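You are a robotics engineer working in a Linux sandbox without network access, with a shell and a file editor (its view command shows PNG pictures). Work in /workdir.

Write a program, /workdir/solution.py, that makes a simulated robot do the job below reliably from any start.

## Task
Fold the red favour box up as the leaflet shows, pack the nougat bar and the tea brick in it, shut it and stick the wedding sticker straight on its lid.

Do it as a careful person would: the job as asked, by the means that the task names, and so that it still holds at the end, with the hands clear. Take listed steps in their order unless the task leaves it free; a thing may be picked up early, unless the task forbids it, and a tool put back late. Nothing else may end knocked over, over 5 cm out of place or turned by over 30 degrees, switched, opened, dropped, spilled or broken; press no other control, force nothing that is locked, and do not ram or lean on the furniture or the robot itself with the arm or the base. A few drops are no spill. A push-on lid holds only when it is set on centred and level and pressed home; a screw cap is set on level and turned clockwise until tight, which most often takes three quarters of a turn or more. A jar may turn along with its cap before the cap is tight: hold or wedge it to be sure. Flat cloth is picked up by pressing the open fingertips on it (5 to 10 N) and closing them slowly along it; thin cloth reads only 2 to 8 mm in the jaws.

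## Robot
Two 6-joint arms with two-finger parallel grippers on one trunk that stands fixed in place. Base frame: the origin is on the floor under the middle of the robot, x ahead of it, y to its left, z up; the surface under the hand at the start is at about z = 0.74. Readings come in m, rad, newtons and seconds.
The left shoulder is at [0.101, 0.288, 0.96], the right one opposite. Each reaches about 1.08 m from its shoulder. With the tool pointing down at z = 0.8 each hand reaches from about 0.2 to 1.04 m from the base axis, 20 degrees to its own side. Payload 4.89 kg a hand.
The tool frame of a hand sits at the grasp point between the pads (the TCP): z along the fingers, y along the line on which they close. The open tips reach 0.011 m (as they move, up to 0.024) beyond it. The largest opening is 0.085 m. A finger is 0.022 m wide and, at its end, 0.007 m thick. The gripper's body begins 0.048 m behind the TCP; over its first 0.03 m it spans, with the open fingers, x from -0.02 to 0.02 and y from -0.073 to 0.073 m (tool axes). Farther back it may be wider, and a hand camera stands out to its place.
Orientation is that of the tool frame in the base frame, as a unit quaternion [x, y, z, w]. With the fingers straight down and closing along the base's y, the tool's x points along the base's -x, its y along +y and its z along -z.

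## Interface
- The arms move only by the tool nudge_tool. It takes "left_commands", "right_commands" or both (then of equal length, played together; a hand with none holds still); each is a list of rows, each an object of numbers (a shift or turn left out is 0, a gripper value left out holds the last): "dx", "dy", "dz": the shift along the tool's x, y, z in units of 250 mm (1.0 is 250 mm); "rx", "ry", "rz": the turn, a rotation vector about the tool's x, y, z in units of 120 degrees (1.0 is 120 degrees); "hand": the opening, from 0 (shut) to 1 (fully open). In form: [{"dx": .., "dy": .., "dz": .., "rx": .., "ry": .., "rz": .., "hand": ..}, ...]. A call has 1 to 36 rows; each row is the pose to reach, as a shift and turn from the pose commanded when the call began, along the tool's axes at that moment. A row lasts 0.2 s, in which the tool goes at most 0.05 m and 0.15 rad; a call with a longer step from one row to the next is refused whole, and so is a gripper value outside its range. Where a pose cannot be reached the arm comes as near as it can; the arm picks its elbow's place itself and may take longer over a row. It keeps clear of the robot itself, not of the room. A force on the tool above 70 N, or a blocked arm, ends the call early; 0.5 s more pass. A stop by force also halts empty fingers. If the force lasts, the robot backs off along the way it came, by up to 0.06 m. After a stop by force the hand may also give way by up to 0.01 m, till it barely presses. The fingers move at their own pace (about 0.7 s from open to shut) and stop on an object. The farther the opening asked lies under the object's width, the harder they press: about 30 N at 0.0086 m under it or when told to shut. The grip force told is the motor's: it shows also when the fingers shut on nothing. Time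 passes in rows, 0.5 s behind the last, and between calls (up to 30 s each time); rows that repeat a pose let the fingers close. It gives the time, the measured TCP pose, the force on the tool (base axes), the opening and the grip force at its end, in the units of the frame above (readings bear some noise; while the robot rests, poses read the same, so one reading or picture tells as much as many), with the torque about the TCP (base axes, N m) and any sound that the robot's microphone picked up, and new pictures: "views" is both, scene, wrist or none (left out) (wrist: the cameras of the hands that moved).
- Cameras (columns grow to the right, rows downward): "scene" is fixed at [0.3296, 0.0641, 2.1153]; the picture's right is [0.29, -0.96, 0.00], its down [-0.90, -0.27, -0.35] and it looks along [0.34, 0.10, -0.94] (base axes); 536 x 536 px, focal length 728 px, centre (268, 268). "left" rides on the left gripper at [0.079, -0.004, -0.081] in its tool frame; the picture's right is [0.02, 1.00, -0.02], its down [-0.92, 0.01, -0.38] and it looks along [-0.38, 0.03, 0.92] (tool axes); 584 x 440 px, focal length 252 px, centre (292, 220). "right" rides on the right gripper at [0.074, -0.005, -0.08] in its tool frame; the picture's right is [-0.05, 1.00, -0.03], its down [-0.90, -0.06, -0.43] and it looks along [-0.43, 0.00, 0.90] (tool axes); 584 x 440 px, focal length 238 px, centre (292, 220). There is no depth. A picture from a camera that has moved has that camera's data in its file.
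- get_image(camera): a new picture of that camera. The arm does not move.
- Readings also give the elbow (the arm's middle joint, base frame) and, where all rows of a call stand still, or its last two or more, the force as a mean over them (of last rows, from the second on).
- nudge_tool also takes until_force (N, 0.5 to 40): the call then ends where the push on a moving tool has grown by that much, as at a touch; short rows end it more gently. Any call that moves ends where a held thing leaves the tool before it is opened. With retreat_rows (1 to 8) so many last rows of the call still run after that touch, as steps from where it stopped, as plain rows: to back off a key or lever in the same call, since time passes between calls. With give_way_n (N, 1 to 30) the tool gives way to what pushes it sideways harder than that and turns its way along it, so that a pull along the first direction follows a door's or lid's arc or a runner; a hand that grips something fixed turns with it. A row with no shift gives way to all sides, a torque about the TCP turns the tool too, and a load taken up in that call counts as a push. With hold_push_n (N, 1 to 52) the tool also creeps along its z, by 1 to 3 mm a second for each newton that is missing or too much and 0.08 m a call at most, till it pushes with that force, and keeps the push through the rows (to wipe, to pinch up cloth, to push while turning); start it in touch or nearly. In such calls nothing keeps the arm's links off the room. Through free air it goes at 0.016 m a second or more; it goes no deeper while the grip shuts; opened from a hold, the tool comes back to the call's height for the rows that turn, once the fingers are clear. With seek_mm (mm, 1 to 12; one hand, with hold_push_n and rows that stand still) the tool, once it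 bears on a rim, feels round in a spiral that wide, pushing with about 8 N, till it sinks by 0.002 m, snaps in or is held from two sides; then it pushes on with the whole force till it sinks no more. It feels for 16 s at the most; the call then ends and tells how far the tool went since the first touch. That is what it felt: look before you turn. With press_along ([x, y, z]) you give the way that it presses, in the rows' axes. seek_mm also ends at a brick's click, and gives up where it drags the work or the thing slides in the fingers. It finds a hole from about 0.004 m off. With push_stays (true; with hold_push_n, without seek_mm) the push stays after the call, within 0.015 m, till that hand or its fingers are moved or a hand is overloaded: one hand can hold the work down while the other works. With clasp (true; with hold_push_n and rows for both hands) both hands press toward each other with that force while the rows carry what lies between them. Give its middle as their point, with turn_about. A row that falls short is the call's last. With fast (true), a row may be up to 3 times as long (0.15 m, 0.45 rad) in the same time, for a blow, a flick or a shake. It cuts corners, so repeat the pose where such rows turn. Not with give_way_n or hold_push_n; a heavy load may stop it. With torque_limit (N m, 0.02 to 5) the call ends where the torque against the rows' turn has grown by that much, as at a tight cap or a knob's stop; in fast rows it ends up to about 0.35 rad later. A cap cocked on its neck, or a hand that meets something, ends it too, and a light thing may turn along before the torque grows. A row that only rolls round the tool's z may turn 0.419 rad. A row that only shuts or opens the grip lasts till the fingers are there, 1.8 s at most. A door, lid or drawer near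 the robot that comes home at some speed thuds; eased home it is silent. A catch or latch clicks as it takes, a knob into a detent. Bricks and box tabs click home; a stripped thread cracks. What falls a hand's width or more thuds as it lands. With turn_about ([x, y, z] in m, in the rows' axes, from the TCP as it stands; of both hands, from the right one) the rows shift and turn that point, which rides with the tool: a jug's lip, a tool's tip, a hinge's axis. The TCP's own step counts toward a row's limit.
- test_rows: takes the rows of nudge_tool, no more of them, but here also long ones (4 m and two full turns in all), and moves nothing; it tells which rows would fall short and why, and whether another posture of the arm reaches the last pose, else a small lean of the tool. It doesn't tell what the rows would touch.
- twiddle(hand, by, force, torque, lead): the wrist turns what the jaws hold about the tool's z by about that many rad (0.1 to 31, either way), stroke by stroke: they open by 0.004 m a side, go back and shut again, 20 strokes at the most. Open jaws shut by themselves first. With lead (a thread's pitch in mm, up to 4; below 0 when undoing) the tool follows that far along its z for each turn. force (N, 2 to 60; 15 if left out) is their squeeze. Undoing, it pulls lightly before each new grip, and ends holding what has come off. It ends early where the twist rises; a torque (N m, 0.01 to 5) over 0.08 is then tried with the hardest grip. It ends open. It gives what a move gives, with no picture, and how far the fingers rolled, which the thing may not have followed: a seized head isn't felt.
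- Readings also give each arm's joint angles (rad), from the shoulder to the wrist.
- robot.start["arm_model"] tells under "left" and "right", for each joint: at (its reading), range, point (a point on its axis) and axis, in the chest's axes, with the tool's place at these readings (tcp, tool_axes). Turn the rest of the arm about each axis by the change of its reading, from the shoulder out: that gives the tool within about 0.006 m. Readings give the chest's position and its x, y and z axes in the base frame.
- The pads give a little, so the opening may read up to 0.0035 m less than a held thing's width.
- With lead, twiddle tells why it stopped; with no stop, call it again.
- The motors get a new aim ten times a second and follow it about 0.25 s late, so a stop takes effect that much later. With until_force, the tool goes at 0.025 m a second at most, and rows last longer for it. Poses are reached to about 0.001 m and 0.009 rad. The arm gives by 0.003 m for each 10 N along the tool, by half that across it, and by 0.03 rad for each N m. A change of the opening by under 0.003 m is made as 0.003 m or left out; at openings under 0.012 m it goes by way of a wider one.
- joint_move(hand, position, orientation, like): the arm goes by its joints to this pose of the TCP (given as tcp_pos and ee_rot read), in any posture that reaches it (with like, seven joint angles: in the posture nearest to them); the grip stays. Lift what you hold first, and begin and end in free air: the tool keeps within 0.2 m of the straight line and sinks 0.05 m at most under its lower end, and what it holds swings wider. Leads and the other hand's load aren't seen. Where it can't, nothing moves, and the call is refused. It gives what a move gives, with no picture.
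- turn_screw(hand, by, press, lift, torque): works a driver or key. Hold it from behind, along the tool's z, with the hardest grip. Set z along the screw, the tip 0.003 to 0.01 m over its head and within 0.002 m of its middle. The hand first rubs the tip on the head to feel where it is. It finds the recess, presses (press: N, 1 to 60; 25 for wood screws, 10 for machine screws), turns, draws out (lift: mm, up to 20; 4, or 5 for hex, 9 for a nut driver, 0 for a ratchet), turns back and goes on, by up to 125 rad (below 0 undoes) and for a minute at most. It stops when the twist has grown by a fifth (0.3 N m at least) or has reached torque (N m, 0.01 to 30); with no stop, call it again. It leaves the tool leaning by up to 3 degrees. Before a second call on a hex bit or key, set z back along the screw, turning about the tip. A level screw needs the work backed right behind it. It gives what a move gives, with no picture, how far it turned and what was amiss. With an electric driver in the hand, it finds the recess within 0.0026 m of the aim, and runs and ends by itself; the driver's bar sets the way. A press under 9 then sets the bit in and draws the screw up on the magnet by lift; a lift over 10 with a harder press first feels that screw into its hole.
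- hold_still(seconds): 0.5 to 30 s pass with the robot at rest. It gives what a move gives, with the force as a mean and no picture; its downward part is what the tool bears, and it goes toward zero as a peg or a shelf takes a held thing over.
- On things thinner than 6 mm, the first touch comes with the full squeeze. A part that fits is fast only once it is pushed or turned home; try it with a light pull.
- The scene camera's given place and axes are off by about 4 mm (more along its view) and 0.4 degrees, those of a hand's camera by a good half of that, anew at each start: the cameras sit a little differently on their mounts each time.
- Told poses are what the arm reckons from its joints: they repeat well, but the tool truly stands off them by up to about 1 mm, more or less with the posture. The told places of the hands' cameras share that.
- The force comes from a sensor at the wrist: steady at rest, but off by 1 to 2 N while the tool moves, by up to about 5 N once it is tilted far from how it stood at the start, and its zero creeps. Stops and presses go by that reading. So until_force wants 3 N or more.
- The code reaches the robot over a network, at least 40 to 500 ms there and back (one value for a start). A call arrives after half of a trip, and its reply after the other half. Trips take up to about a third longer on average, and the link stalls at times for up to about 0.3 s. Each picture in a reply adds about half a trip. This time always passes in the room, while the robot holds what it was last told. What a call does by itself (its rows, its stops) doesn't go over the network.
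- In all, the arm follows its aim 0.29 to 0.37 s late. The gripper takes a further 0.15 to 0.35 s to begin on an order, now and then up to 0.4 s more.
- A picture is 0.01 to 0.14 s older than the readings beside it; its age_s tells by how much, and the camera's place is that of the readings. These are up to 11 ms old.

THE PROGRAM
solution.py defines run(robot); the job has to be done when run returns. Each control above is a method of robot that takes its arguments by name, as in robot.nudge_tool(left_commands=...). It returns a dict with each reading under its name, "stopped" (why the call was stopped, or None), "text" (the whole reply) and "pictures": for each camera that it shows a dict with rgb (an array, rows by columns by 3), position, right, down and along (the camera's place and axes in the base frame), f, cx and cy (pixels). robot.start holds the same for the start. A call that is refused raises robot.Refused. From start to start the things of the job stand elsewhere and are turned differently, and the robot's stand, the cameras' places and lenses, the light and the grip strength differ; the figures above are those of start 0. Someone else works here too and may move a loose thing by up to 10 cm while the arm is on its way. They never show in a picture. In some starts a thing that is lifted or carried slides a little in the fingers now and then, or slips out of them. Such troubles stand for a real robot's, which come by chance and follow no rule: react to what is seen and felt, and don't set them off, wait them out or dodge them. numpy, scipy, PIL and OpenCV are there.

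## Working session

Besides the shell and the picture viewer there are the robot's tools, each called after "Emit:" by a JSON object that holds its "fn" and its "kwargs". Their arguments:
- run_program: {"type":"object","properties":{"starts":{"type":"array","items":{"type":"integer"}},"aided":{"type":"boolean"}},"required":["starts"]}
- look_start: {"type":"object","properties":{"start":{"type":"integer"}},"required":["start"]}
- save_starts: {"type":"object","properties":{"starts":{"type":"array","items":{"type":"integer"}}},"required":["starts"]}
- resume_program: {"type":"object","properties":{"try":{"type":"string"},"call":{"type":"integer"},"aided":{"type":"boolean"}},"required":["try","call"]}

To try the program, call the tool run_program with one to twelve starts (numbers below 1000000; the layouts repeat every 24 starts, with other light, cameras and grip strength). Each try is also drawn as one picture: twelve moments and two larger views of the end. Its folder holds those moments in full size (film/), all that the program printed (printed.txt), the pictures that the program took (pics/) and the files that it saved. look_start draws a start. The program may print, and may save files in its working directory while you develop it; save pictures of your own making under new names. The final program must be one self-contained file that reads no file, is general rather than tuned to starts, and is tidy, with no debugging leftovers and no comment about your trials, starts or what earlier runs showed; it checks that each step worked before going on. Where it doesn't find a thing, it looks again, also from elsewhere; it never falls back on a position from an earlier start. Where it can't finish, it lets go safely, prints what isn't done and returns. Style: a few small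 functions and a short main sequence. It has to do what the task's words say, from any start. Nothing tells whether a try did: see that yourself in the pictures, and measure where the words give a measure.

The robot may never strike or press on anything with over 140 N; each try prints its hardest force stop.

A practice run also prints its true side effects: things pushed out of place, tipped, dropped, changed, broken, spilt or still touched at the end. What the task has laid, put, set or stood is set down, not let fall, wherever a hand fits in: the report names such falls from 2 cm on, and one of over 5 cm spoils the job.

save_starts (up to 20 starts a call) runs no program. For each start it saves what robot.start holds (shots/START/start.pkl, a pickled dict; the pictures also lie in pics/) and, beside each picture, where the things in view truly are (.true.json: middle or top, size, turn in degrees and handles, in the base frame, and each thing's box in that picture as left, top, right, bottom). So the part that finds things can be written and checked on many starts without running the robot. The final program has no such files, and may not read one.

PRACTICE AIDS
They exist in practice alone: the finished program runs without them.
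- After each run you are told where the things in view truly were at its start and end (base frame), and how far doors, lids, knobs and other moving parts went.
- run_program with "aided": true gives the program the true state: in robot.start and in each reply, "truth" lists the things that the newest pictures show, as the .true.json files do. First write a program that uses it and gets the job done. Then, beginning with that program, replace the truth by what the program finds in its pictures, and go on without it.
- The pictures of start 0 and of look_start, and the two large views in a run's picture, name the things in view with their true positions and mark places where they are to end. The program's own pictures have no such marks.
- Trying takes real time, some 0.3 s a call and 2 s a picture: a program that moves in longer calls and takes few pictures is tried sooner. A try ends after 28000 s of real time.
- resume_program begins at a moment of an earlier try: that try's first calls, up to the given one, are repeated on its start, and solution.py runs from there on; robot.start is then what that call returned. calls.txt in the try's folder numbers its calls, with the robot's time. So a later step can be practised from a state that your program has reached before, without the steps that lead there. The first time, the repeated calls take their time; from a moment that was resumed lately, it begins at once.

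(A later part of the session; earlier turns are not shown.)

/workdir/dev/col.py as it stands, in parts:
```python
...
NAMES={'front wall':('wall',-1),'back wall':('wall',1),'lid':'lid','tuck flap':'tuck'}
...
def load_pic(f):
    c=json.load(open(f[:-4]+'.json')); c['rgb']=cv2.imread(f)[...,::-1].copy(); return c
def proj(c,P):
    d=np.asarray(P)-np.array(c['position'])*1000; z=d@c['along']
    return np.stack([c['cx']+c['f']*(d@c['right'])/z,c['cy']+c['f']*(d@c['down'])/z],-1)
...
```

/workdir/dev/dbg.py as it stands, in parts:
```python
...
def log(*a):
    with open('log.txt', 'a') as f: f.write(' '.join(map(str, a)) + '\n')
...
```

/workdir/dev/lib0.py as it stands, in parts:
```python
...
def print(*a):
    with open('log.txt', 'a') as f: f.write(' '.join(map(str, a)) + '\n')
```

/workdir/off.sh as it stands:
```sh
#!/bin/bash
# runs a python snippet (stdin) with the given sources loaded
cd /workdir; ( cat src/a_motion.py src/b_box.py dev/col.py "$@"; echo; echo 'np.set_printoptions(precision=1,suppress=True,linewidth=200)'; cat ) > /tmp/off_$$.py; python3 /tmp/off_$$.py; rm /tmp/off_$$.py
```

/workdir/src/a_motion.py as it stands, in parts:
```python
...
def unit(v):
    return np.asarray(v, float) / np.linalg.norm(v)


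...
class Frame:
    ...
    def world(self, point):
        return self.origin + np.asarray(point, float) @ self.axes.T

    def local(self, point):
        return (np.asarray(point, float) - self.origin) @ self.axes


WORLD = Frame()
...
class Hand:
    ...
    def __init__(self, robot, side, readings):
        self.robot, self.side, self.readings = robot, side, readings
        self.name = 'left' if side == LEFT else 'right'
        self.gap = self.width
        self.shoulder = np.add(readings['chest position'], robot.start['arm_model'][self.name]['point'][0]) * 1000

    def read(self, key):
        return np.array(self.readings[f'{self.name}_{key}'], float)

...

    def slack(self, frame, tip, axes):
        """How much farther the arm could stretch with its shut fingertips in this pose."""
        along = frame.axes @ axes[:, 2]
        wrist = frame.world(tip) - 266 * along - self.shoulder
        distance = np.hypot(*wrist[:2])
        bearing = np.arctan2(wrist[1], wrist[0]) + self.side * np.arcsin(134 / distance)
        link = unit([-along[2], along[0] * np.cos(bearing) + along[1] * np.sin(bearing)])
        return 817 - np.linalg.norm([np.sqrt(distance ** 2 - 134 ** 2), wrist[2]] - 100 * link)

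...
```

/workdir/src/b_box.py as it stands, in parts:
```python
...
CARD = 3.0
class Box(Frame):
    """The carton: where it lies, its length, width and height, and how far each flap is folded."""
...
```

View /workdir/v/m1.png

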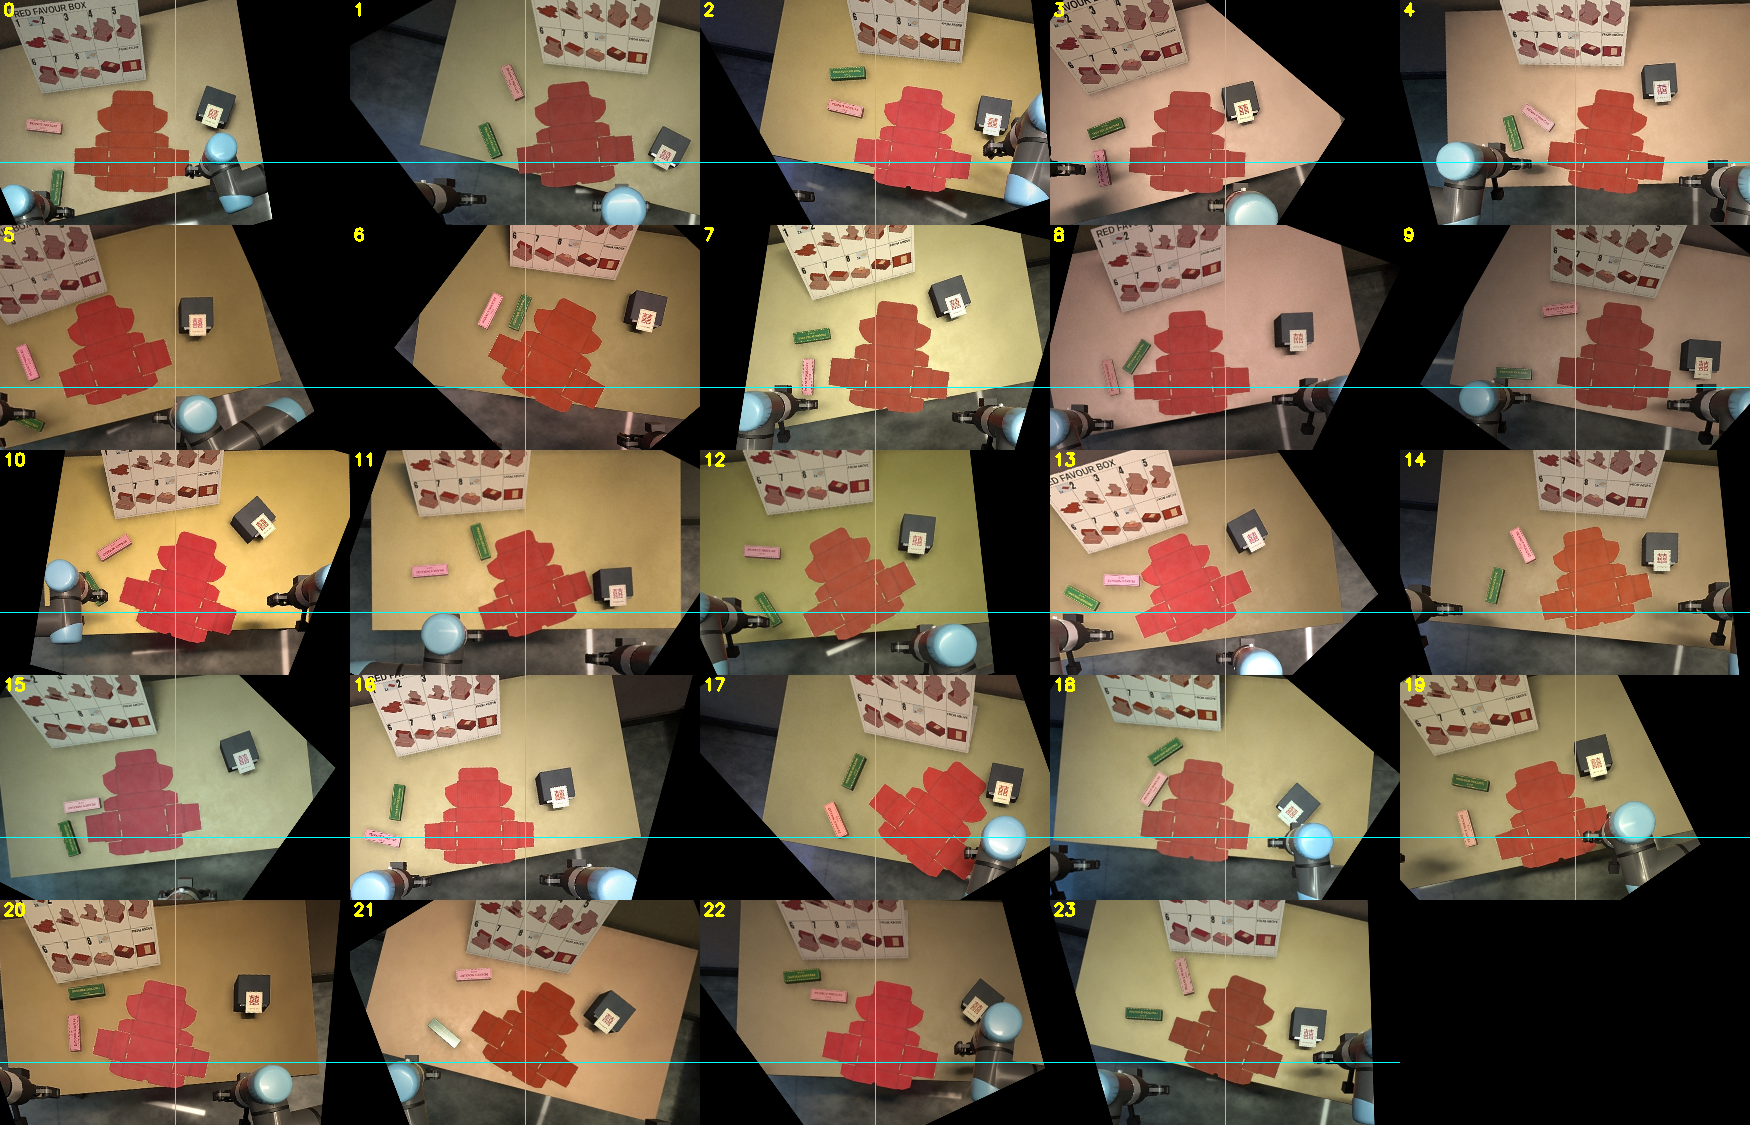

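```bash
cd /workdir && cat > dev/tr.py <<'E'
import pickle
def things(lst): return {t['name'].replace('red favour box ', ''): t for t in lst}
def truth_of(s):
    T = {}
    for c in ['scene', 'left', 'right']: T.update(things(json.load(open(f'shots/{s}/pics/000_{c}.true.json'))['things']))
    return T
def true_box(T, H=None):
    b = T['red favour box']; P = lambda k: np.array(T[k]['pivot']) * 1000; yaw = (b['yaw'] + 180) % 180 - 90
    if H is None: H = np.mean([np.linalg.norm(P(a + ' wall top') - P(a + ' outer wall')) for a in ('left', 'right') if a + ' wall top' in T and a + ' outer wall' in T])
    for k in ('inner wall', 'outer wall'):
        if 'left ' + k in T and 'right ' + k in T:
            d = P('left ' + k) - P('right ' + k); yaw = np.degrees(np.arctan2(-d[0], d[1])); break
    return Box(np.array(b['centre']) * 1000 - 1.5 * Z, yaw, (*np.array(b['size'][:2]) * 1000, H), {NAMES[k]: v['now'] for k, v in T.items() if k in NAMES})
def frame_of(t, add=0): return Frame(np.array(t['centre']) * 1000, t['yaw'] + add)
E
./off.sh dev/tr.py <<'E'
def col(c,P):
    u=proj(c,P).round().astype(int); h,w=c['rgb'].shape[:2]; ok=(u>=0).all(1)&(u<[w,h]).all(1)
    if ok.mean()<.9: return '-'.center(14)
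    m=np.median(c['rgb'][u[ok,1],u[ok,0]],0)+4; return '%3d %4.2f %5.2f'%(m[0],np.log(m[0]/m[1]),np.log(m[2]/m[1]))
g=np.random.default_rng(0).uniform(-1,1,(200,3))
for s in list(range(0,40)):
    T=truth_of(s); b=true_box(T); c=load_pic(f'shots/{s}/pics/000_scene.png')
    print('%2d'%s,'box',col(c,b.world(g*[50,80,0])),'|tab',col(c,b.world(g*[15,12,0]+[80,-180,0])),'|nou',col(c,frame_of(T['nougat bar']).world(g*[65,18,0]+10*Z)),'|tea',col(c,frame_of(T['tea brick']).world(g*[65,18,0]+10*Z)),'|st',col(c,frame_of(T['wedding sticker'],90).world(g*[8,26,0]-26*X)),'|fe',col(c,frame_of(T['wedding sticker'],90).world(g*[20,40,0]+70*X)))
E
```

```text
 0 box 161 0.78 -0.39 |tab 198 0.07 -0.25 |nou 198 0.31 -0.06 |tea  72 -0.39 -0.36 |st 234 -0.02 -0.19 |fe  65 -0.10  0.00
 1 box 144 0.78 -0.16 |tab 175 0.05 -0.27 |nou 190 0.31 -0.07 |tea  72 -0.37 -0.52 |st 215 0.02 -0.13 |fe  78 -0.04 -0.03
 2 box 220 0.96 -0.02 |tab 221 0.15 -0.42 |nou 239 0.33 -0.05 |tea  89 -0.31 -0.45 |st 241 -0.02 -0.03 |fe  99 0.02  0.00
 3 box 182 0.82 -0.15 |tab 240 0.19 -0.16 |nou 139 0.42  0.05 |tea  62 -0.32 -0.59 |st 259 0.00 -0.19 |fe  90 0.07 -0.09
 4 box 195 0.88 -0.27 |tab 239 0.18 -0.22 |nou 234 0.25 -0.02 |tea 101 -0.24 -0.47 |st 235 0.02 -0.08 |fe  92 0.01 -0.03
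 5 box 163 1.10 -0.17 |tab 164 0.21 -0.46 |nou 222 0.48  0.05 |tea  54 -0.26 -0.78 |st 254 0.13 -0.21 |fe  73 0.06 -0.09
 6 box 182 0.97 -0.45 |tab 181 0.19 -0.40 |nou 258 0.41  0.02 |tea  87 -0.21 -0.47 |st 259 0.11 -0.17 |fe  83 0.17 -0.03
 7 box 188 0.73 -0.31 |tab 251 0.05 -0.32 |nou 244 0.28 -0.05 |tea  75 -0.47 -0.55 |st 259 0.00 -0.11 |fe 100 -0.01 -0.06
 8 box 174 0.95 -0.09 |tab 217 0.22 -0.12 |nou 183 0.37 -0.05 |tea  76 -0.23 -0.37 |st 224 0.09 -0.10 |fe  79 0.05  0.01
 9 box 127 0.77 -0.17 |tab 170 0.17 -0.18 |nou 164 0.36 -0.04 |tea  77 -0.14 -0.31 |st 185 0.08 -0.18 |fe  58 0.00 -0.04
10 box 222 1.20  0.00 |tab 259 0.16 -0.52 |nou 238 0.45 -0.03 |tea  72 -0.25 -0.60 |st 259 0.00 -0.19 |fe  99 0.08 -0.06
11 box 188 1.02 -0.21 |tab 218 0.17 -0.42 |nou 233 0.40  0.06 |tea  82 -0.33 -0.60 |st 239 0.14 -0.15 |fe  76 0.05 -0.04
12 box 176 0.70 -0.34 |tab 174 0.05 -0.49 |nou 197 0.31 -0.01 |tea  72 -0.39 -0.60 |st 226 0.01 -0.20 |fe  80 -0.04 -0.06
13 box 232 0.98 -0.05 |tab 201 0.17 -0.30 |nou 259 0.25  0.08 |tea  95 -0.42 -0.56 |st 259 0.05 -0.08 |fe  90 0.05  0.01
14 box 194 0.74 -0.49 |tab 181 0.16 -0.31 |nou 256 0.37 -0.01 |tea  91 -0.26 -0.47 |st 231 0.00 -0.13 |fe  95 0.01 -0.08
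15 box 169 0.66  0.07 |tab 189 -0.04 -0.23 |nou 218 0.15  0.00 |tea  59 -0.54 -0.55 |st 198 -0.09 -0.08 |fe  68 -0.14  0.01
16 box 225 0.92 -0.09 |tab 230 0.09 -0.30 |nou 257 0.27  0.03 |tea  82 -0.41 -0.49 |st 255 0.00 -0.05 |fe  94 0.00  0.02
17 box 206 1.08 -0.18 |tab 153 0.09 -0.37 |nou 258 0.42 -0.13 |tea  75 -0.28 -0.56 |st 259 0.07 -0.22 |fe  67 0.05 -0.05
18 box 182 0.66 -0.17 |tab 218 0.05 -0.29 |nou 235 0.22 -0.07 |tea  74 -0.41 -0.53 |st 235 -0.10 -0.06 |fe  91 -0.12  0.00
19 box 183 0.83 -0.34 |tab 179 0.09 -0.36 |nou 228 0.27 -0.19 |tea  69 -0.31 -0.57 |st 259 0.00 -0.22 |fe  72 0.00 -0.10
20 box 198 0.96 -0.03 |tab 182 0.24 -0.46 |nou 218 0.42 -0.04 |tea  62 -0.36 -0.54 |st 259 0.12 -0.23 |fe  62 0.07 -0.08
21 box 165 0.98 -0.59 |tab 218 0.23 -0.33 |nou 235 0.33 -0.02 |tea 207 -0.03 -0.17 |st 244 0.05 -0.18 |fe  72 -0.03 -0.06
22 box 187 1.17  0.00 |tab 161 0.15 -0.31 |nou 200 0.41 -0.07 |tea  63 -0.27 -0.76 |st 201 0.11 -0.23 |fe  56 0.04 -0.12
23 box 144 0.68 -0.38 |tab 204 0.06 -0.34 |nou 196 0.25 -0.08 |tea  62 -0.44 -0.37 |st 226 -0.03 -0.10 |fe  81 -0.08 -0.01
24 box 166 0.89 -0.33 |tab 169 0.24 -0.32 |nou 216 0.35 -0.04 |tea  82 -0.20 -0.48 |st 248 0.12 -0.15 |fe  78 0.07 -0.01
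25 box 179 1.06 -0.83 |tab 194 0.17 -0.37 |nou 185 0.37 -0.17 |tea 127 -0.02 -0.30 |st 232 0.08 -0.29 |fe  70 0.01 -0.08
26 box 169 0.93 -0.42 |tab 182 0.23 -0.29 |nou 212 0.33 -0.01 |tea  77 -0.36 -0.48 |st 241 0.07 -0.15 |fe  77 0.04 -0.04
27 box 153 0.73 -0.25 |tab 183 0.07 -0.33 |nou 195 0.31 -0.01 |tea  73 -0.32 -0.54 |st 243 0.01 -0.10 |fe  93 -0.01 -0.04
28 box 216 1.02 -0.09 |tab 212 0.21 -0.14 |nou 250 0.18 -0.00 |tea 135 -0.16 -0.34 |st 247 0.05  0.01 |fe 106 0.06  0.02
29 box 224 0.87 -0.42 |tab 253 0.21 -0.14 |nou 259 0.35  0.07 |tea 114 -0.12 -0.48 |st 259 0.02 -0.08 |fe  95 0.03 -0.04
30 box 202 1.07 -0.03 |tab 221 0.23 -0.30 |nou 227 0.39  0.06 |tea  69 -0.40 -0.42 |st 253 0.07 -0.11 |fe  86 0.04  0.00
31 box 138 0.87 -0.21 |tab 143 0.10 -0.21 |nou 213 0.40  0.11 |tea  75 -0.16 -0.50 |st 185 0.08 -0.07 |fe  53 0.00  0.04
32 box 165 0.76 -0.37 |tab 219 0.14 -0.18 |nou 201 0.33  0.04 |tea  94 -0.20 -0.48 |st 259 0.02 -0.13 |fe  78 -0.01 -0.04
33 box 193 0.96 -0.08 |tab 224 0.14 -0.27 |nou 240 0.44  0.05 |tea 251 0.01 -0.08 |st 259 0.04 -0.12 |fe  70 0.00  0.00
34 box 218 1.02  0.11 |tab 241 0.17 -0.52 |nou 257 0.33 -0.12 |tea  94 -0.34 -0.53 |st 248 0.03 -0.21 |fe 103 0.10 -0.13
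35 box 152 0.91 -0.61 |tab 188 -0.01 -0.43 |nou 190 0.34 -0.11 |tea  72 -0.32 -0.57 |st 243 0.01 -0.29 |fe  71 -0.07 -0.10
36 box 203 0.98  0.15 |tab 259 0.20 -0.08 |nou 237 0.49  0.16 |tea 123 0.03 -0.29 |st 259 0.06 -0.09 |fe  84 0.07  0.05
37 box 189 0.97 -0.49 |tab 239 0.22 -0.28 |nou 259 0.28 -0.12 |tea 104 -0.17 -0.48 |st 245 0.12 -0.19 |fe  72 0.06 -0.05
38 box 181 1.02 -0.39 |tab 184 0.33 -0.22 |nou 230 0.49 -0.02 |tea  76 -0.12 -0.67 |st 231 0.15 -0.25 |fe  68 0.09 -0.09
39 box 192 0.86  0.15 |tab 212 0.17 -0.17 |nou 213 0.31  0.04 |tea  87 -0.13 -0.39 |st 256 0.08 -0.08 |fe  74 0.03  0.01
```

```bash
cd /workdir && cat >> src/b_box.py <<'E'

    def faces(self):
        """The card's red faces and its bare cut edges, each as (corners, outward normal, whether it is red)."""
        panels, faces = self.panels(), []
        places, lines = zip(*[(place, axes[1]) for place, axes, _ in panels.values()])
        for place, axes, outline in panels.values():
            ring, lift = place + outline @ axes[:2], axes[2] * CARD / 2
            faces += [(ring + lift, lift, True), (ring - lift, -lift, True)]
            on_crease = np.linalg.norm(np.cross(ring[:, None] - places, lines), axis=2) < 1
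            after = np.roll(ring, -1, 0)
            normals = np.cross(after - ring, np.cross(ring, after).sum(0))
            for a, b, normal, crease in zip(ring, after, normals, (on_crease & np.roll(on_crease, -1, 0)).any(1)):
                faces.append((np.array([a + lift, b + lift, b - lift, a - lift]), normal, crease))
        return faces


class Block(Frame):
    """A bar or the sticker: a block round its origin."""

    def __init__(self, origin, yaw, size):
        super().__init__(origin, yaw)
        self.size = np.array(size, float)

    def faces(self):
        square = np.array([(1, 1, 1), (-1, 1, 1), (-1, -1, 1), (1, -1, 1)]) / 2
        return [(sign * np.roll(square, k, 1) * self.size, sign * np.roll(Z, k), True) for k in range(3) for sign in (1, -1)]

    def outline(self):
        """Points all round its top, in the base frame."""
        top = self.faces()[0][0]
        return self.world(np.linspace(top, np.roll(top, 1, 0), 6, endpoint=False).reshape(-1, 3))
E
cat > src/c_sight.py <<'E'


RED = .55
BAR, BAR_ON_EDGE, STICKER, FEEDER = (140, 42, 20), (140, 20, 42), (76, 60, .4), (118, 120, 75)


class View:
    """A picture with its camera's place. The error of that place (a turn and a shift) is learnt from the blank."""

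    def __init__(self, picture, error, hands=()):
        rgb = picture['rgb'].astype(np.float32)
        self.place, self.axes = np.array(picture['position']) * 1000, np.array([picture[k] for k in ('right', 'down', 'along')])
        self.f, self.centre, self.error = picture['f'], np.array([picture['cx'], picture['cy']]) - .5, error
        r, g, b = np.log(rgb + 8).transpose(2, 0, 1)
        self.colour = np.dstack([r - g, b - g, g / 4])
        self.redness, self.paint, self.light = r - g, rgb[..., 0] - 1.2 * rgb[..., 1], rgb[..., 1]
        self.hidden = np.zeros(g.shape, np.uint8)
        for part in (part for hand in hands for part in hand.parts()):
            part = part[self.depth(part) > 12]
            if len(part) > 2:
                cv2.fillConvexPoly(self.hidden, cv2.convexHull(np.int32(self.pixels(part))), 1)

    def depth(self, points):
        return (points - self.place) @ self.axes[2]

    def pixels(self, points):
        a, b, c = np.radians(self.error[:3])
        seen = (points - self.place) @ (self.axes.T @ [[1, c, -b], [-c, 1, a], [b, -a, 1]]) + self.error[3:]
        return self.centre + self.f * seen[..., :2] / np.maximum(seen[..., 2:], 1)

    def rays(self, pixels):
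        return (pixels - self.centre) / self.f @ self.axes[:2] + self.axes[2]

    def point(self, pixel, height):
        """The point at this height that shows at this pixel."""
        aim = np.array(pixel, float)
        for _ in range(3):
            ray = self.rays(aim)
            point = self.place + ray * (height - self.place[2]) / ray[2]
            aim += pixel - self.pixels(point)
        return point

    def from_above(self, image, frame, half, cell):
        """The image laid on the frame's plane: rows along x, columns along y."""
        x, y = np.meshgrid(*[np.arange(-(h // cell), h // cell + 1) * cell for h in half], indexing='ij')
        return sample(image, self.pixels(frame.world(np.dstack([x, y, 0 * x]))))

    def shown(self, shape):
        """The shape's faces that are turned to the camera: index of the first corner, corners, normal, colour."""
        first, axes = 0, shape.axes
        for corners, normal, painted in shape.faces():
            corners, normal = shape.origin + corners @ axes.T, axes @ normal
            if (corners[0] - self.place) @ normal < 0 and self.depth(corners).min() > 12:
                yield first, corners, normal, painted
            first += len(corners)

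    def edges(self, shape, step=5):
        """Points at which the shape's colour should end: two corners, the share between them, the way out."""
        faces, ends, shares, outs, at = list(self.shown(shape)), [], [], [], []
        for first, corners, _, _ in (face for face in faces if face[3]):
            ring = self.pixels(corners)
            turn = np.sign(cv2.contourArea(np.float32(ring), True))
            for i, j in zip(range(len(ring)), np.roll(range(len(ring)), -1)):
                run = ring[j] - ring[i]
                count = int(min(np.linalg.norm(corners[j] - corners[i]) / step, np.linalg.norm(run) / 2))
                for share in (np.arange(count) + .5) / max(count, 1):
                    ends.append((first + i, first + j))
                    shares.append(share)
                    at.append(ring[i] + share * run)
                    outs.append(turn * unit([run[1], -run[0]]))
        ends, shares, outs, at = np.int32(ends).reshape(-1, 2), np.array(shares), np.reshape(outs, (-1, 2)), np.reshape(at, (-1, 2))
        if not len(at):
            return ends, shares, outs
        probes = np.stack([at - 1.5 * outs, at + 1.5 * outs])
        rays, nearest, colour = self.rays(probes), np.full(probes.shape[:2], np.inf), np.zeros(probes.shape[:2], bool)
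        for _, corners, normal, painted in faces:
            depth = (corners[0] - self.place) @ normal / np.minimum(rays @ normal, -1e-9)
            hit = inside(probes, self.pixels(corners)) & (depth < nearest)
            nearest[hit], colour[hit] = depth[hit], painted
        keep = colour[0] & ~colour[1] & (sample(1 - self.hidden, probes, cv2.BORDER_CONSTANT) > 0).all(0)
        return ends[keep], shares[keep], outs[keep]

    def profiles(self, image, at, outs, reach):
        """The image across each edge point, from inside to outside, in half pixels."""
        across = at[:, None] + outs[:, None] * np.arange(-reach, reach + .25, .5)[:, None]
        return sum(sample(image, across + k * outs[:, None, ::-1] * [1, -1]) for k in (-1.5, 0, 1.5)) / 3


def sample(image, pixels, border=cv2.BORDER_REPLICATE):
    return cv2.remap(image, np.float32(pixels), None, cv2.INTER_LINEAR, borderMode=border)


def inside(points, ring):
    (x, y), a, b = np.moveaxis(points[..., None, :], -1, 0), ring.T, np.roll(ring, 1, 0).T
    crossing = ((a[1] > y) != (b[1] > y)) & (x < a[0] + (y - a[1]) * (b[0] - a[0]) / (b[1] - a[1] + 1e-9))
    return crossing.sum(-1) % 2 == 1


def red_edge(profile):
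    """How sharp the step out of red card is along a profile, and how surely it is one."""
    paint, redness = profile('paint'), profile('redness')
    return paint[:, 2:-6] - paint[:, 6:-2], np.clip((redness[:, :-8] - redness[:, 8:] - .1) / .3, 0, 1)


def white_edge(profile):
    light = profile('light')
    return light[:, 2:-6] - light[:, 6:-2], np.clip(np.log((light[:, :-8] + 8) / (light[:, 8:] + 8)) / .4 - .5, 0, 1)


def any_edge(profile):
    colour = profile('colour')
    sharp, broad = (np.linalg.norm(d, axis=2) for d in (colour[:, 2:-6] - colour[:, 6:-2], colour[:, :-8] - colour[:, 8:]))
    return sharp, np.clip((broad - .04) / .08, 0, 1)


def corners_of(shape):
    return shape.world(np.concatenate([face[0] for face in shape.faces()]))


def along_edges(corners, ends, shares):
    return corners[ends[:, 0]] + (corners[ends[:, 1]] - corners[ends[:, 0]]) * shares[:, None]


def measure(view, shape, corners, kind, within):
    """Seeks each edge of the shape within so many mm; gives the points, where they show, and how surely."""
    ends, shares, outs = view.edges(shape)
    if not len(ends):
        return ends, shares, outs, shares, shares
    points = along_edges(corners, ends, shares)
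    at, reach = view.pixels(points), np.clip(within * view.f / view.depth(points), 1.5, 40)
    most = np.ceil(reach.max())
    sharp, sure = kind(lambda name: view.profiles(getattr(view, name), at, outs, most + 2))
    offsets = np.arange(-most, most + .25, .5)
    strength = np.maximum(sharp, 0) * sure
    best = (np.sqrt(strength) * np.maximum(1 - (offsets / (reach[:, None] + .5)) ** 4, 0)).argmax(1)
    weights = strength ** 2 * (abs(offsets - offsets[best, None]) <= 1) + 1e-9
    found = (at * outs).sum(1) + (weights * offsets).sum(1) / weights.sum(1)
    return ends, shares, outs, found, sure[np.arange(len(best)), best]


def support(views, shape, kind, within=1.5):
    """How many of the shape's edge points show where they should, and how many should show."""
    corners = corners_of(shape)
    sure = np.concatenate([measure(view, shape, corners, kind, within)[4] for view in views])
    return sure.sum(), len(sure)


def fit(views, shape, kind, unknowns, ranges=(12, 7, 4, 2.5)):
    """Moves the unknowns, each (holder, key, spread), till the shape's edges lie on those in the pictures."""
    def misses(corners):
        return np.concatenate([found - (view.pixels(along_edges(corners, ends, shares)) * outs).sum(1)
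                               for view, (ends, shares, outs, found, _) in zip(views, seen)])

    spreads, moved = np.array([spread for _, _, spread in unknowns], float), np.zeros(len(unknowns))
    for within in ranges:
        corners = corners_of(shape)
        seen = [measure(view, shape, corners, kind, within) for view in views]
        miss, sure, slopes = misses(corners), np.concatenate([s[4] for s in seen]), []
        for holder, key, _ in unknowns:
            holder[key] += .01
            slopes.append((miss - misses(corners_of(shape))) / .01)
            holder[key] -= .01
        slopes, step = np.array(slopes), 0 * moved
        for scale in np.geomspace(within, .7, 10):
            weighted = slopes * sure / (1 + ((miss - step @ slopes) / scale) ** 2) ** 2 / 6
            step = np.linalg.solve(weighted @ slopes.T + np.diag(spreads ** -2), weighted @ miss - moved / spreads ** 2)
        moved += step
        for (holder, key, _), change in zip(unknowns, step):
            holder[key] += change


def placing(shape, spread=10):
    return [(shape.origin, 0, spread), (shape.origin, 1, spread), (vars(shape), 'yaw', spread / 2)]


def seek_box(view, box, yaws):
    """Puts the box where its shape covers the most red, unless it covers about as much where it is."""
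    red = np.pad(np.float32((view.redness > RED) - .5) * (1 - view.hidden), 100)

    def match(yaw):
        shape = np.zeros_like(red)
        for _, corners, _, _ in view.shown(Box(box.origin, yaw, (box.L, box.W, box.H), box.folds)):
            cv2.fillPoly(shape, [np.int32(view.pixels(corners) + 100.5)], 1)
        x, y, w, h = cv2.boundingRect(np.uint8(shape))
        cover = cv2.matchTemplate(red, shape[y:y + h, x:x + w], cv2.TM_CCORR) / shape.sum() + .5
        _, most, _, where = cv2.minMaxLoc(cover)
        return most, yaw, cover[y, x], np.subtract(where, (x, y))

    here = match(box.yaw)[2]
    most, yaw, _, shift = max(map(match, yaws))
    if most > here + .15:
        box.origin, box.yaw = view.point(view.pixels(box.origin) + shift, box.origin[2]), yaw
    return most


def find_blank(view, table):
    box = Box((750, 0, table), 0, (190, 113, 63))
    count, labels, stats, middles = cv2.connectedComponentsWithStats(np.uint8(cv2.blur(view.redness, (5, 5)) > RED))
    if count < 2:
        return None
    largest = 1 + stats[1:, cv2.CC_STAT_AREA].argmax()
    middle, best = view.point(middles[largest], table), (0,)
    shape = np.zeros((151, 151), np.float32)
    for corners, _, _ in box.faces():
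        cv2.fillPoly(shape, [np.int32(corners[:, 1::-1] / 4 + 75.5)], 1)
    for yaw in range(-90, 90, 3):
        frame = Frame(middle, yaw)
        red = np.float32(view.from_above(view.redness, frame, (460, 460), 4) > RED)
        _, most, _, (column, row) = cv2.minMaxLoc(cv2.matchTemplate(red, shape, cv2.TM_CCORR) / shape.sum())
        best = max(best, (most, yaw, frame.world([4 * row - 160, 4 * column - 160, 0])))
    if best[0] < .7:
        return None
    _, box.yaw, box.origin = best
    fit([view], box, red_edge, placing(box) + [(vars(box), key, 8) for key in 'LWH'], (20, 12, 7, 4))
    return box


def find_table_edge(view, box):
    """A frame on the table's front edge, x into the table."""
    def step(yaw):
        frame = Frame(box.origin, yaw)
        colour = view.from_above(view.colour, frame, (400, 480), 4)[:90]
        steps = np.median(np.linalg.norm(colour[4:] - colour[:-4], axis=2), axis=1)
        return steps.max(), yaw, frame.world((4 * steps.argmax() - 392) * X)

    strength, yaw, place = max(map(step, range(-45, 46)))
    return Frame(place, yaw) if strength > .08 else Frame(box.world(-box.W * .8 * X), box.yaw)


def bar_candidates(view, middle, half, size):
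    """The places about the middle, which lies under the bar, that look most like one: (score, bar)."""
    cell, found = 3, []
    long, wide = round(size[0] / 2 / cell), round(size[1] / 2 / cell)
    for yaw in range(-150, 30, 5):
        frame = Frame(middle + size[2] * Z, yaw)
        colour = view.from_above(view.colour, frame, (half, half), cell)
        side, end, whole = (cv2.blur(colour, window) for window in ((3, long), (2 * wide - 1, 3), (2 * wide - 1, long)))
        steps = []
        for a in (1, -1):
            inner = np.roll(whole, a * long // 2, 0)
            steps.append(np.linalg.norm(np.roll(end, a * (long - 2), 0) - np.roll(end, a * (long + 3), 0), axis=2))
            for b in (1, -1):
                rim, outer = (np.roll(side, (a * long // 2, b * k), (0, 1)) for k in (wide - 2, wide + 3))
                steps.append(np.minimum(np.linalg.norm(rim - outer, axis=2), np.linalg.norm(inner - outer, axis=2)))
        score = np.min(steps, 0) ** .7 * np.mean(steps, 0) ** .3 * (whole[..., 0] < .7)
        for _ in range(3):
            _, most, _, (column, row) = cv2.minMaxLoc(score)
            place = frame.world([cell * (row - half // cell), cell * (column - half // cell), -size[2] / 2])
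            found.append((most, Block(place, yaw, size)))
            cv2.circle(score, (column, row), 12, 0, -1)
    kept = []
    for most, bar in sorted(found, key=lambda entry: -entry[0]):
        if all((abs(other.local(bar.origin))[:2] > (90, 35)).any() for _, other in kept):
            kept.append((most, bar))
    return kept


def seek_sticker(view, middle, half):
    """The bright sticker on the dark top of its feeder, about this point of the table: (score, sticker)."""
    pattern = np.full((57, 53), .6, np.float32)
    pattern[13:52, 6:47], pattern[5:30, 16:37] = 0, 1

    def match(yaw):
        frame = Frame(middle + FEEDER[2] * Z, yaw)
        light = np.log(np.maximum(view.from_above(view.light, frame, (half, half), 3), 70))
        _, most, _, (column, row) = cv2.minMaxLoc(cv2.matchTemplate(light, pattern, cv2.TM_CCOEFF_NORMED))
        return most, Block(frame.world([3 * (row + 17 - half // 3), 3 * (column + 26 - half // 3), 0]), yaw, STICKER)

    return max(map(match, range(-90, 90, 5)), key=lambda entry: entry[0])
E
python3 - <<'E'
s=open('/workdir/src/a_motion.py').read()
s=s.replace('''    def slack(self''','''    def parts(self):
        """The corners of blocks that hold the fingers, the hand's camera and its wrist, in the base frame."""
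        def block(*slices):
            return tip + np.array([(x, y, -back) for back, xs, ys in slices for x in xs for y in ys]) @ axes.T

        tip, axes, half = self.tip(WORLD), self.axes(WORLD), self.width / 2
        for sign in (1, -1):
            slices = [(back, (-wide, wide), (sign * inner, sign * outer)) for back, wide, inner, outer in (
                (-3, 14, half - 3, half + 11), (36, 17, half - 3, half + 23), (52, 22, half - 6, half + 34), (85, 23, 0, 74))]
            yield from (block(*pair) for pair in zip(slices, slices[1:]))
        yield block((66, (-23, 23), (-40, 40)), (105, (-40, 40), (-45, 45)), (330, (-60, 60), (-60, 60)))

    def slack(self''')
open('/workdir/src/a_motion.py','w').write(s)
E
export OMP_NUM_THREADS=1; ./off.sh src/c_sight.py dev/tr.py <<'E'
import time
for s in range(0,40):
    T=truth_of(s); tb=true_box(T); t0=time.time()
    V={c:View(load_pic(f'shots/{s}/pics/000_{c}.png'),np.zeros(6)) for c in ('scene','left','right')}; v=V['scene']
    b=find_blank(v,tb.origin[2]); t1=time.time()
    e=find_table_edge(v,b)
    C=bar_candidates(v,b.origin+[100,200,0],480,BAR)[:3]; t2=time.time()
    sc,st=seek_sticker(v,b.origin+[100,-250,0],450); t3=time.time()
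    d=b.origin-tb.origin
    def be(x):
        n=min(('nougat bar','tea brick'),key=lambda n:np.linalg.norm(frame_of(T[n]).origin-x.origin)); f=frame_of(T[n])
        return f'{n[0]}{np.linalg.norm(x.origin-d-f.origin):.0f}/{(x.yaw-f.yaw+90)%180-90:.0f}'
    f=frame_of(T['wedding sticker'],90)
    print(s,d[:2].round(),f'{b.yaw-tb.yaw:.1f}',np.array([b.L-tb.L,b.W-tb.W,b.H-tb.H]),'edge',e.yaw,round(e.local(b.origin)[0]),*[f'{k:.2f}:{be(x)}' for k,x in C],f'st {sc:.2f} {np.linalg.norm(st.origin-d-f.origin):.0f}/{st.yaw-f.yaw:.0f}', f'{t1-t0:.1f} {t2-t1:.1f} {t3-t2:.1f}' if s==0 else '')
E
```

```text
0 [-10. -18.] -0.0 [ 1.   0.4 -0.3] edge 14 156 0.58:n381/12 0.34:t5/2 0.27:n5/2 st 0.83 1/-1 0.4 1.0 0.2
1 [-5.  1.] 0.2 [ 0.8 -0.2  0. ] edge -15 124 0.51:n459/57 0.40:t2/3 0.29:n2/2 st 0.81 4/3 
2 [-5. -5.] 0.3 [-0.2  0.3 -0.4] edge -11 96 0.58:t380/-13 0.43:t6/2 0.35:n4/4 st 0.70 6/0 
3 [ 1. -2.] -0.1 [ 2.5  0.9 -0.2] edge 15 120 0.54:t1/0 0.51:t360/-5 0.29:n4/-1 st 0.79 1/2 
4 [ -0. -12.] 0.5 [ 1.5 -0.1 -0.8] edge 2 92 0.48:n359/32 0.46:t8/3 0.25:n410/32 st 0.73 5/1 
5 [ 6. -6.] 0.2 [-0.1 -0.1 -0.5] edge 14 204 0.50:n367/84 0.48:n3/-1 0.25:n260/79 st 0.80 2/-1 
6 [3. 8.] 0.6 [ 1.3  0.7 -0.2] edge -8 112 0.47:n5/2 0.33:t437/3 0.32:t3/3 st 0.76 5/4 
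7 [ 3. 14.] 0.2 [1.1 0.5 0.4] edge 10 116 0.49:t418/1 0.45:t2/1 0.37:n2/-2 st 0.66 1/6 
8 [-1.  1.] -0.5 [ 1.7  0.3 -0.1] edge 10 128 0.45:t420/-42 0.41:t1/-2 0.22:t293/-47 st 0.78 3/2 
9 [ 1. -8.] -0.1 [ 2.1 -0.5 -0.3] edge -11 148 0.41:n317/-22 0.27:t3/-2 0.25:n305/-12 st 0.79 2/4 
10 [ 1. -5.] 0.5 [1.3 0.2 0.3] edge 2 112 0.56:n7/-1 0.48:n393/-26 0.26:t389/14 st 0.70 4/5 
11 [ 2. -2.] -0.0 [ 0.5  0.1 -0.7] edge 0 112 0.49:t201/72 0.47:n2/0 0.38:t1/2 st 0.77 3/1 
12 [2. 2.] 0.3 [1.9 0.4 0.3] edge 5 132 0.53:n416/9 0.49:n6/-1 0.30:t3/-2 st 0.78 3/2 
13 [-3.  3.] -0.1 [-1.2 -0.9 -0.2] edge 8 152 0.45:n298/16 0.43:t7/-1 0.33:n5/1 st 0.79 5/7 
14 [ 3. -7.] -0.4 [ 1.9 -0.1  0.1] edge -6 160 0.44:n434/52 0.39:t3/-2 0.30:n2/2 st 0.72 2/0 
15 [-2.  6.] 0.3 [ 2.  -0.   0.6] edge 7 160 0.41:t6/2 0.39:n370/-3 0.26:n5/2 st 0.85 4/1 
16 [1. 7.] 0.1 [ 0.2 -0.6 -0.6] edge 11 124 0.50:t434/-72 0.43:t3/3 0.30:n5/-1 st 0.72 4/1 
17 [-4. -2.] 0.3 [ 1.9  0.2 -0.1] edge -11 136 0.46:t392/-81 0.36:n4/2 0.28:t543/9 st 0.84 3/1 
18 [-8.  3.] 0.2 [2.5 1.1 0.6] edge -8 112 0.45:t189/-44 0.36:t1/1 0.26:n3/-1 st 0.83 5/-3 
19 [2. 1.] 0.1 [2.5 1.9 1.1] edge 11 108 0.52:t293/20 0.30:t2/0 0.24:t600/80 st 0.85 4/1 
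20 [ 2. -4.] 0.0 [ 0.3  0.3 -0.5] edge 5 144 0.56:t242/-3 0.42:n5/2 0.38:t2/2 st 0.77 3/1 
21 [-7.  4.] -0.3 [ 0.9 -0.6 -0.4] edge -15 160 0.46:n330/-19 0.29:n3/1 0.27:t2/0 st 0.77 2/3 
22 [-1.  2.] 0.2 [0.4 0.3 0.4] edge -1 92 0.47:t5/0 0.46:n293/0 0.30:n7/0 st 0.66 299/99 
23 [4. 1.] -0.2 [1.  0.9 0.1] edge -15 120 0.54:n306/65 0.34:t4/-2 0.29:n2/0 st 0.76 3/1 
24 [ 1. -3.] 0.2 [-1.1 -0.8 -0.9] edge 13 160 0.42:n375/12 0.33:t4/2 0.26:n7/2 st 0.82 3/-1 
25 [ 6. -4.] 0.2 [ 0.3 -0.   0.3] edge -14 116 0.39:n475/57 0.31:n324/52 0.28:n363/67 st 0.81 4/3 
26 [ 7. -5.] -0.0 [1.2 1.3 0.8] edge -11 100 0.46:t400/-13 0.40:t3/-3 0.30:t256/-18 st 0.77 2/0 
27 [-13.   0.] 0.0 [ 1.9  0.2 -0.4] edge 14 124 0.41:t1/0 0.38:t359/-5 0.34:n4/-1 st 0.80 2/2 
28 [-7.  2.] -0.0 [ 1.  -0.2 -0.7] edge 0 104 0.46:n377/32 0.33:t3/-2 0.24:n285/27 st 0.63 2/1 
29 [ 5. -4.] -0.2 [ 1.   0.2 -0.3] edge 13 204 0.46:t2/-1 0.43:n369/84 0.22:n2/-1 st 0.77 2/4 
30 [-2. -3.] -0.1 [ 1.7  1.1 -0.1] edge -9 120 0.49:t1/-2 0.39:n3/2 0.31:t255/-87 st 0.75 1/-1 
31 [-10.   2.] 0.3 [-1.3 -1.2 -0.4] edge 11 108 0.44:t6/1 0.42:n7/-2 0.38:t418/1 st 0.78 6/1 
32 [-4. -8.] -0.0 [ 2.2  0.8 -0.1] edge 11 124 0.48:t404/-42 0.41:t4/3 0.30:n3/1 st 0.81 3/2 
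33 [-5.  5.] 0.0 [ 0.5 -1.7 -0.2] edge -11 152 0.46:n332/-22 0.41:n5/3 0.28:n203/-27 st 0.80 2/4 
34 [2. 4.] 0.1 [1.5 0.2 0.5] edge 1 104 0.39:t2/-1 0.39:n1/-1 0.34:n380/-31 st 0.70 1/5 
35 [-1.  0.] -0.1 [ 0.9  0.4 -0.5] edge 0 116 0.41:n1/0 0.37:t202/72 0.25:t3/2 st 0.79 2/1 
36 [ 2. -5.] 0.1 [ 0.1 -0.7 -0.3] edge 5 132 0.35:n420/9 0.34:n6/-1 0.27:t385/-47 st 0.81 2/2 
37 [1. 9.] -0.5 [0.5 0.5 0. ] edge 7 164 0.36:t5/-1 0.30:n311/16 0.23:n202/21 st 0.80 3/2 
38 [-1.  5.] 0.3 [1.8 0.2 0.5] edge -4 156 0.58:t4/-2 0.31:n434/52 0.26:n300/47 st 0.79 5/0 
39 [ 7. -1.] -0.4 [ 0.2 -1.   0.3] edge 6 160 0.34:n377/-3 0.29:t4/-3 0.21:n1/2 st 0.85 3/1 
```

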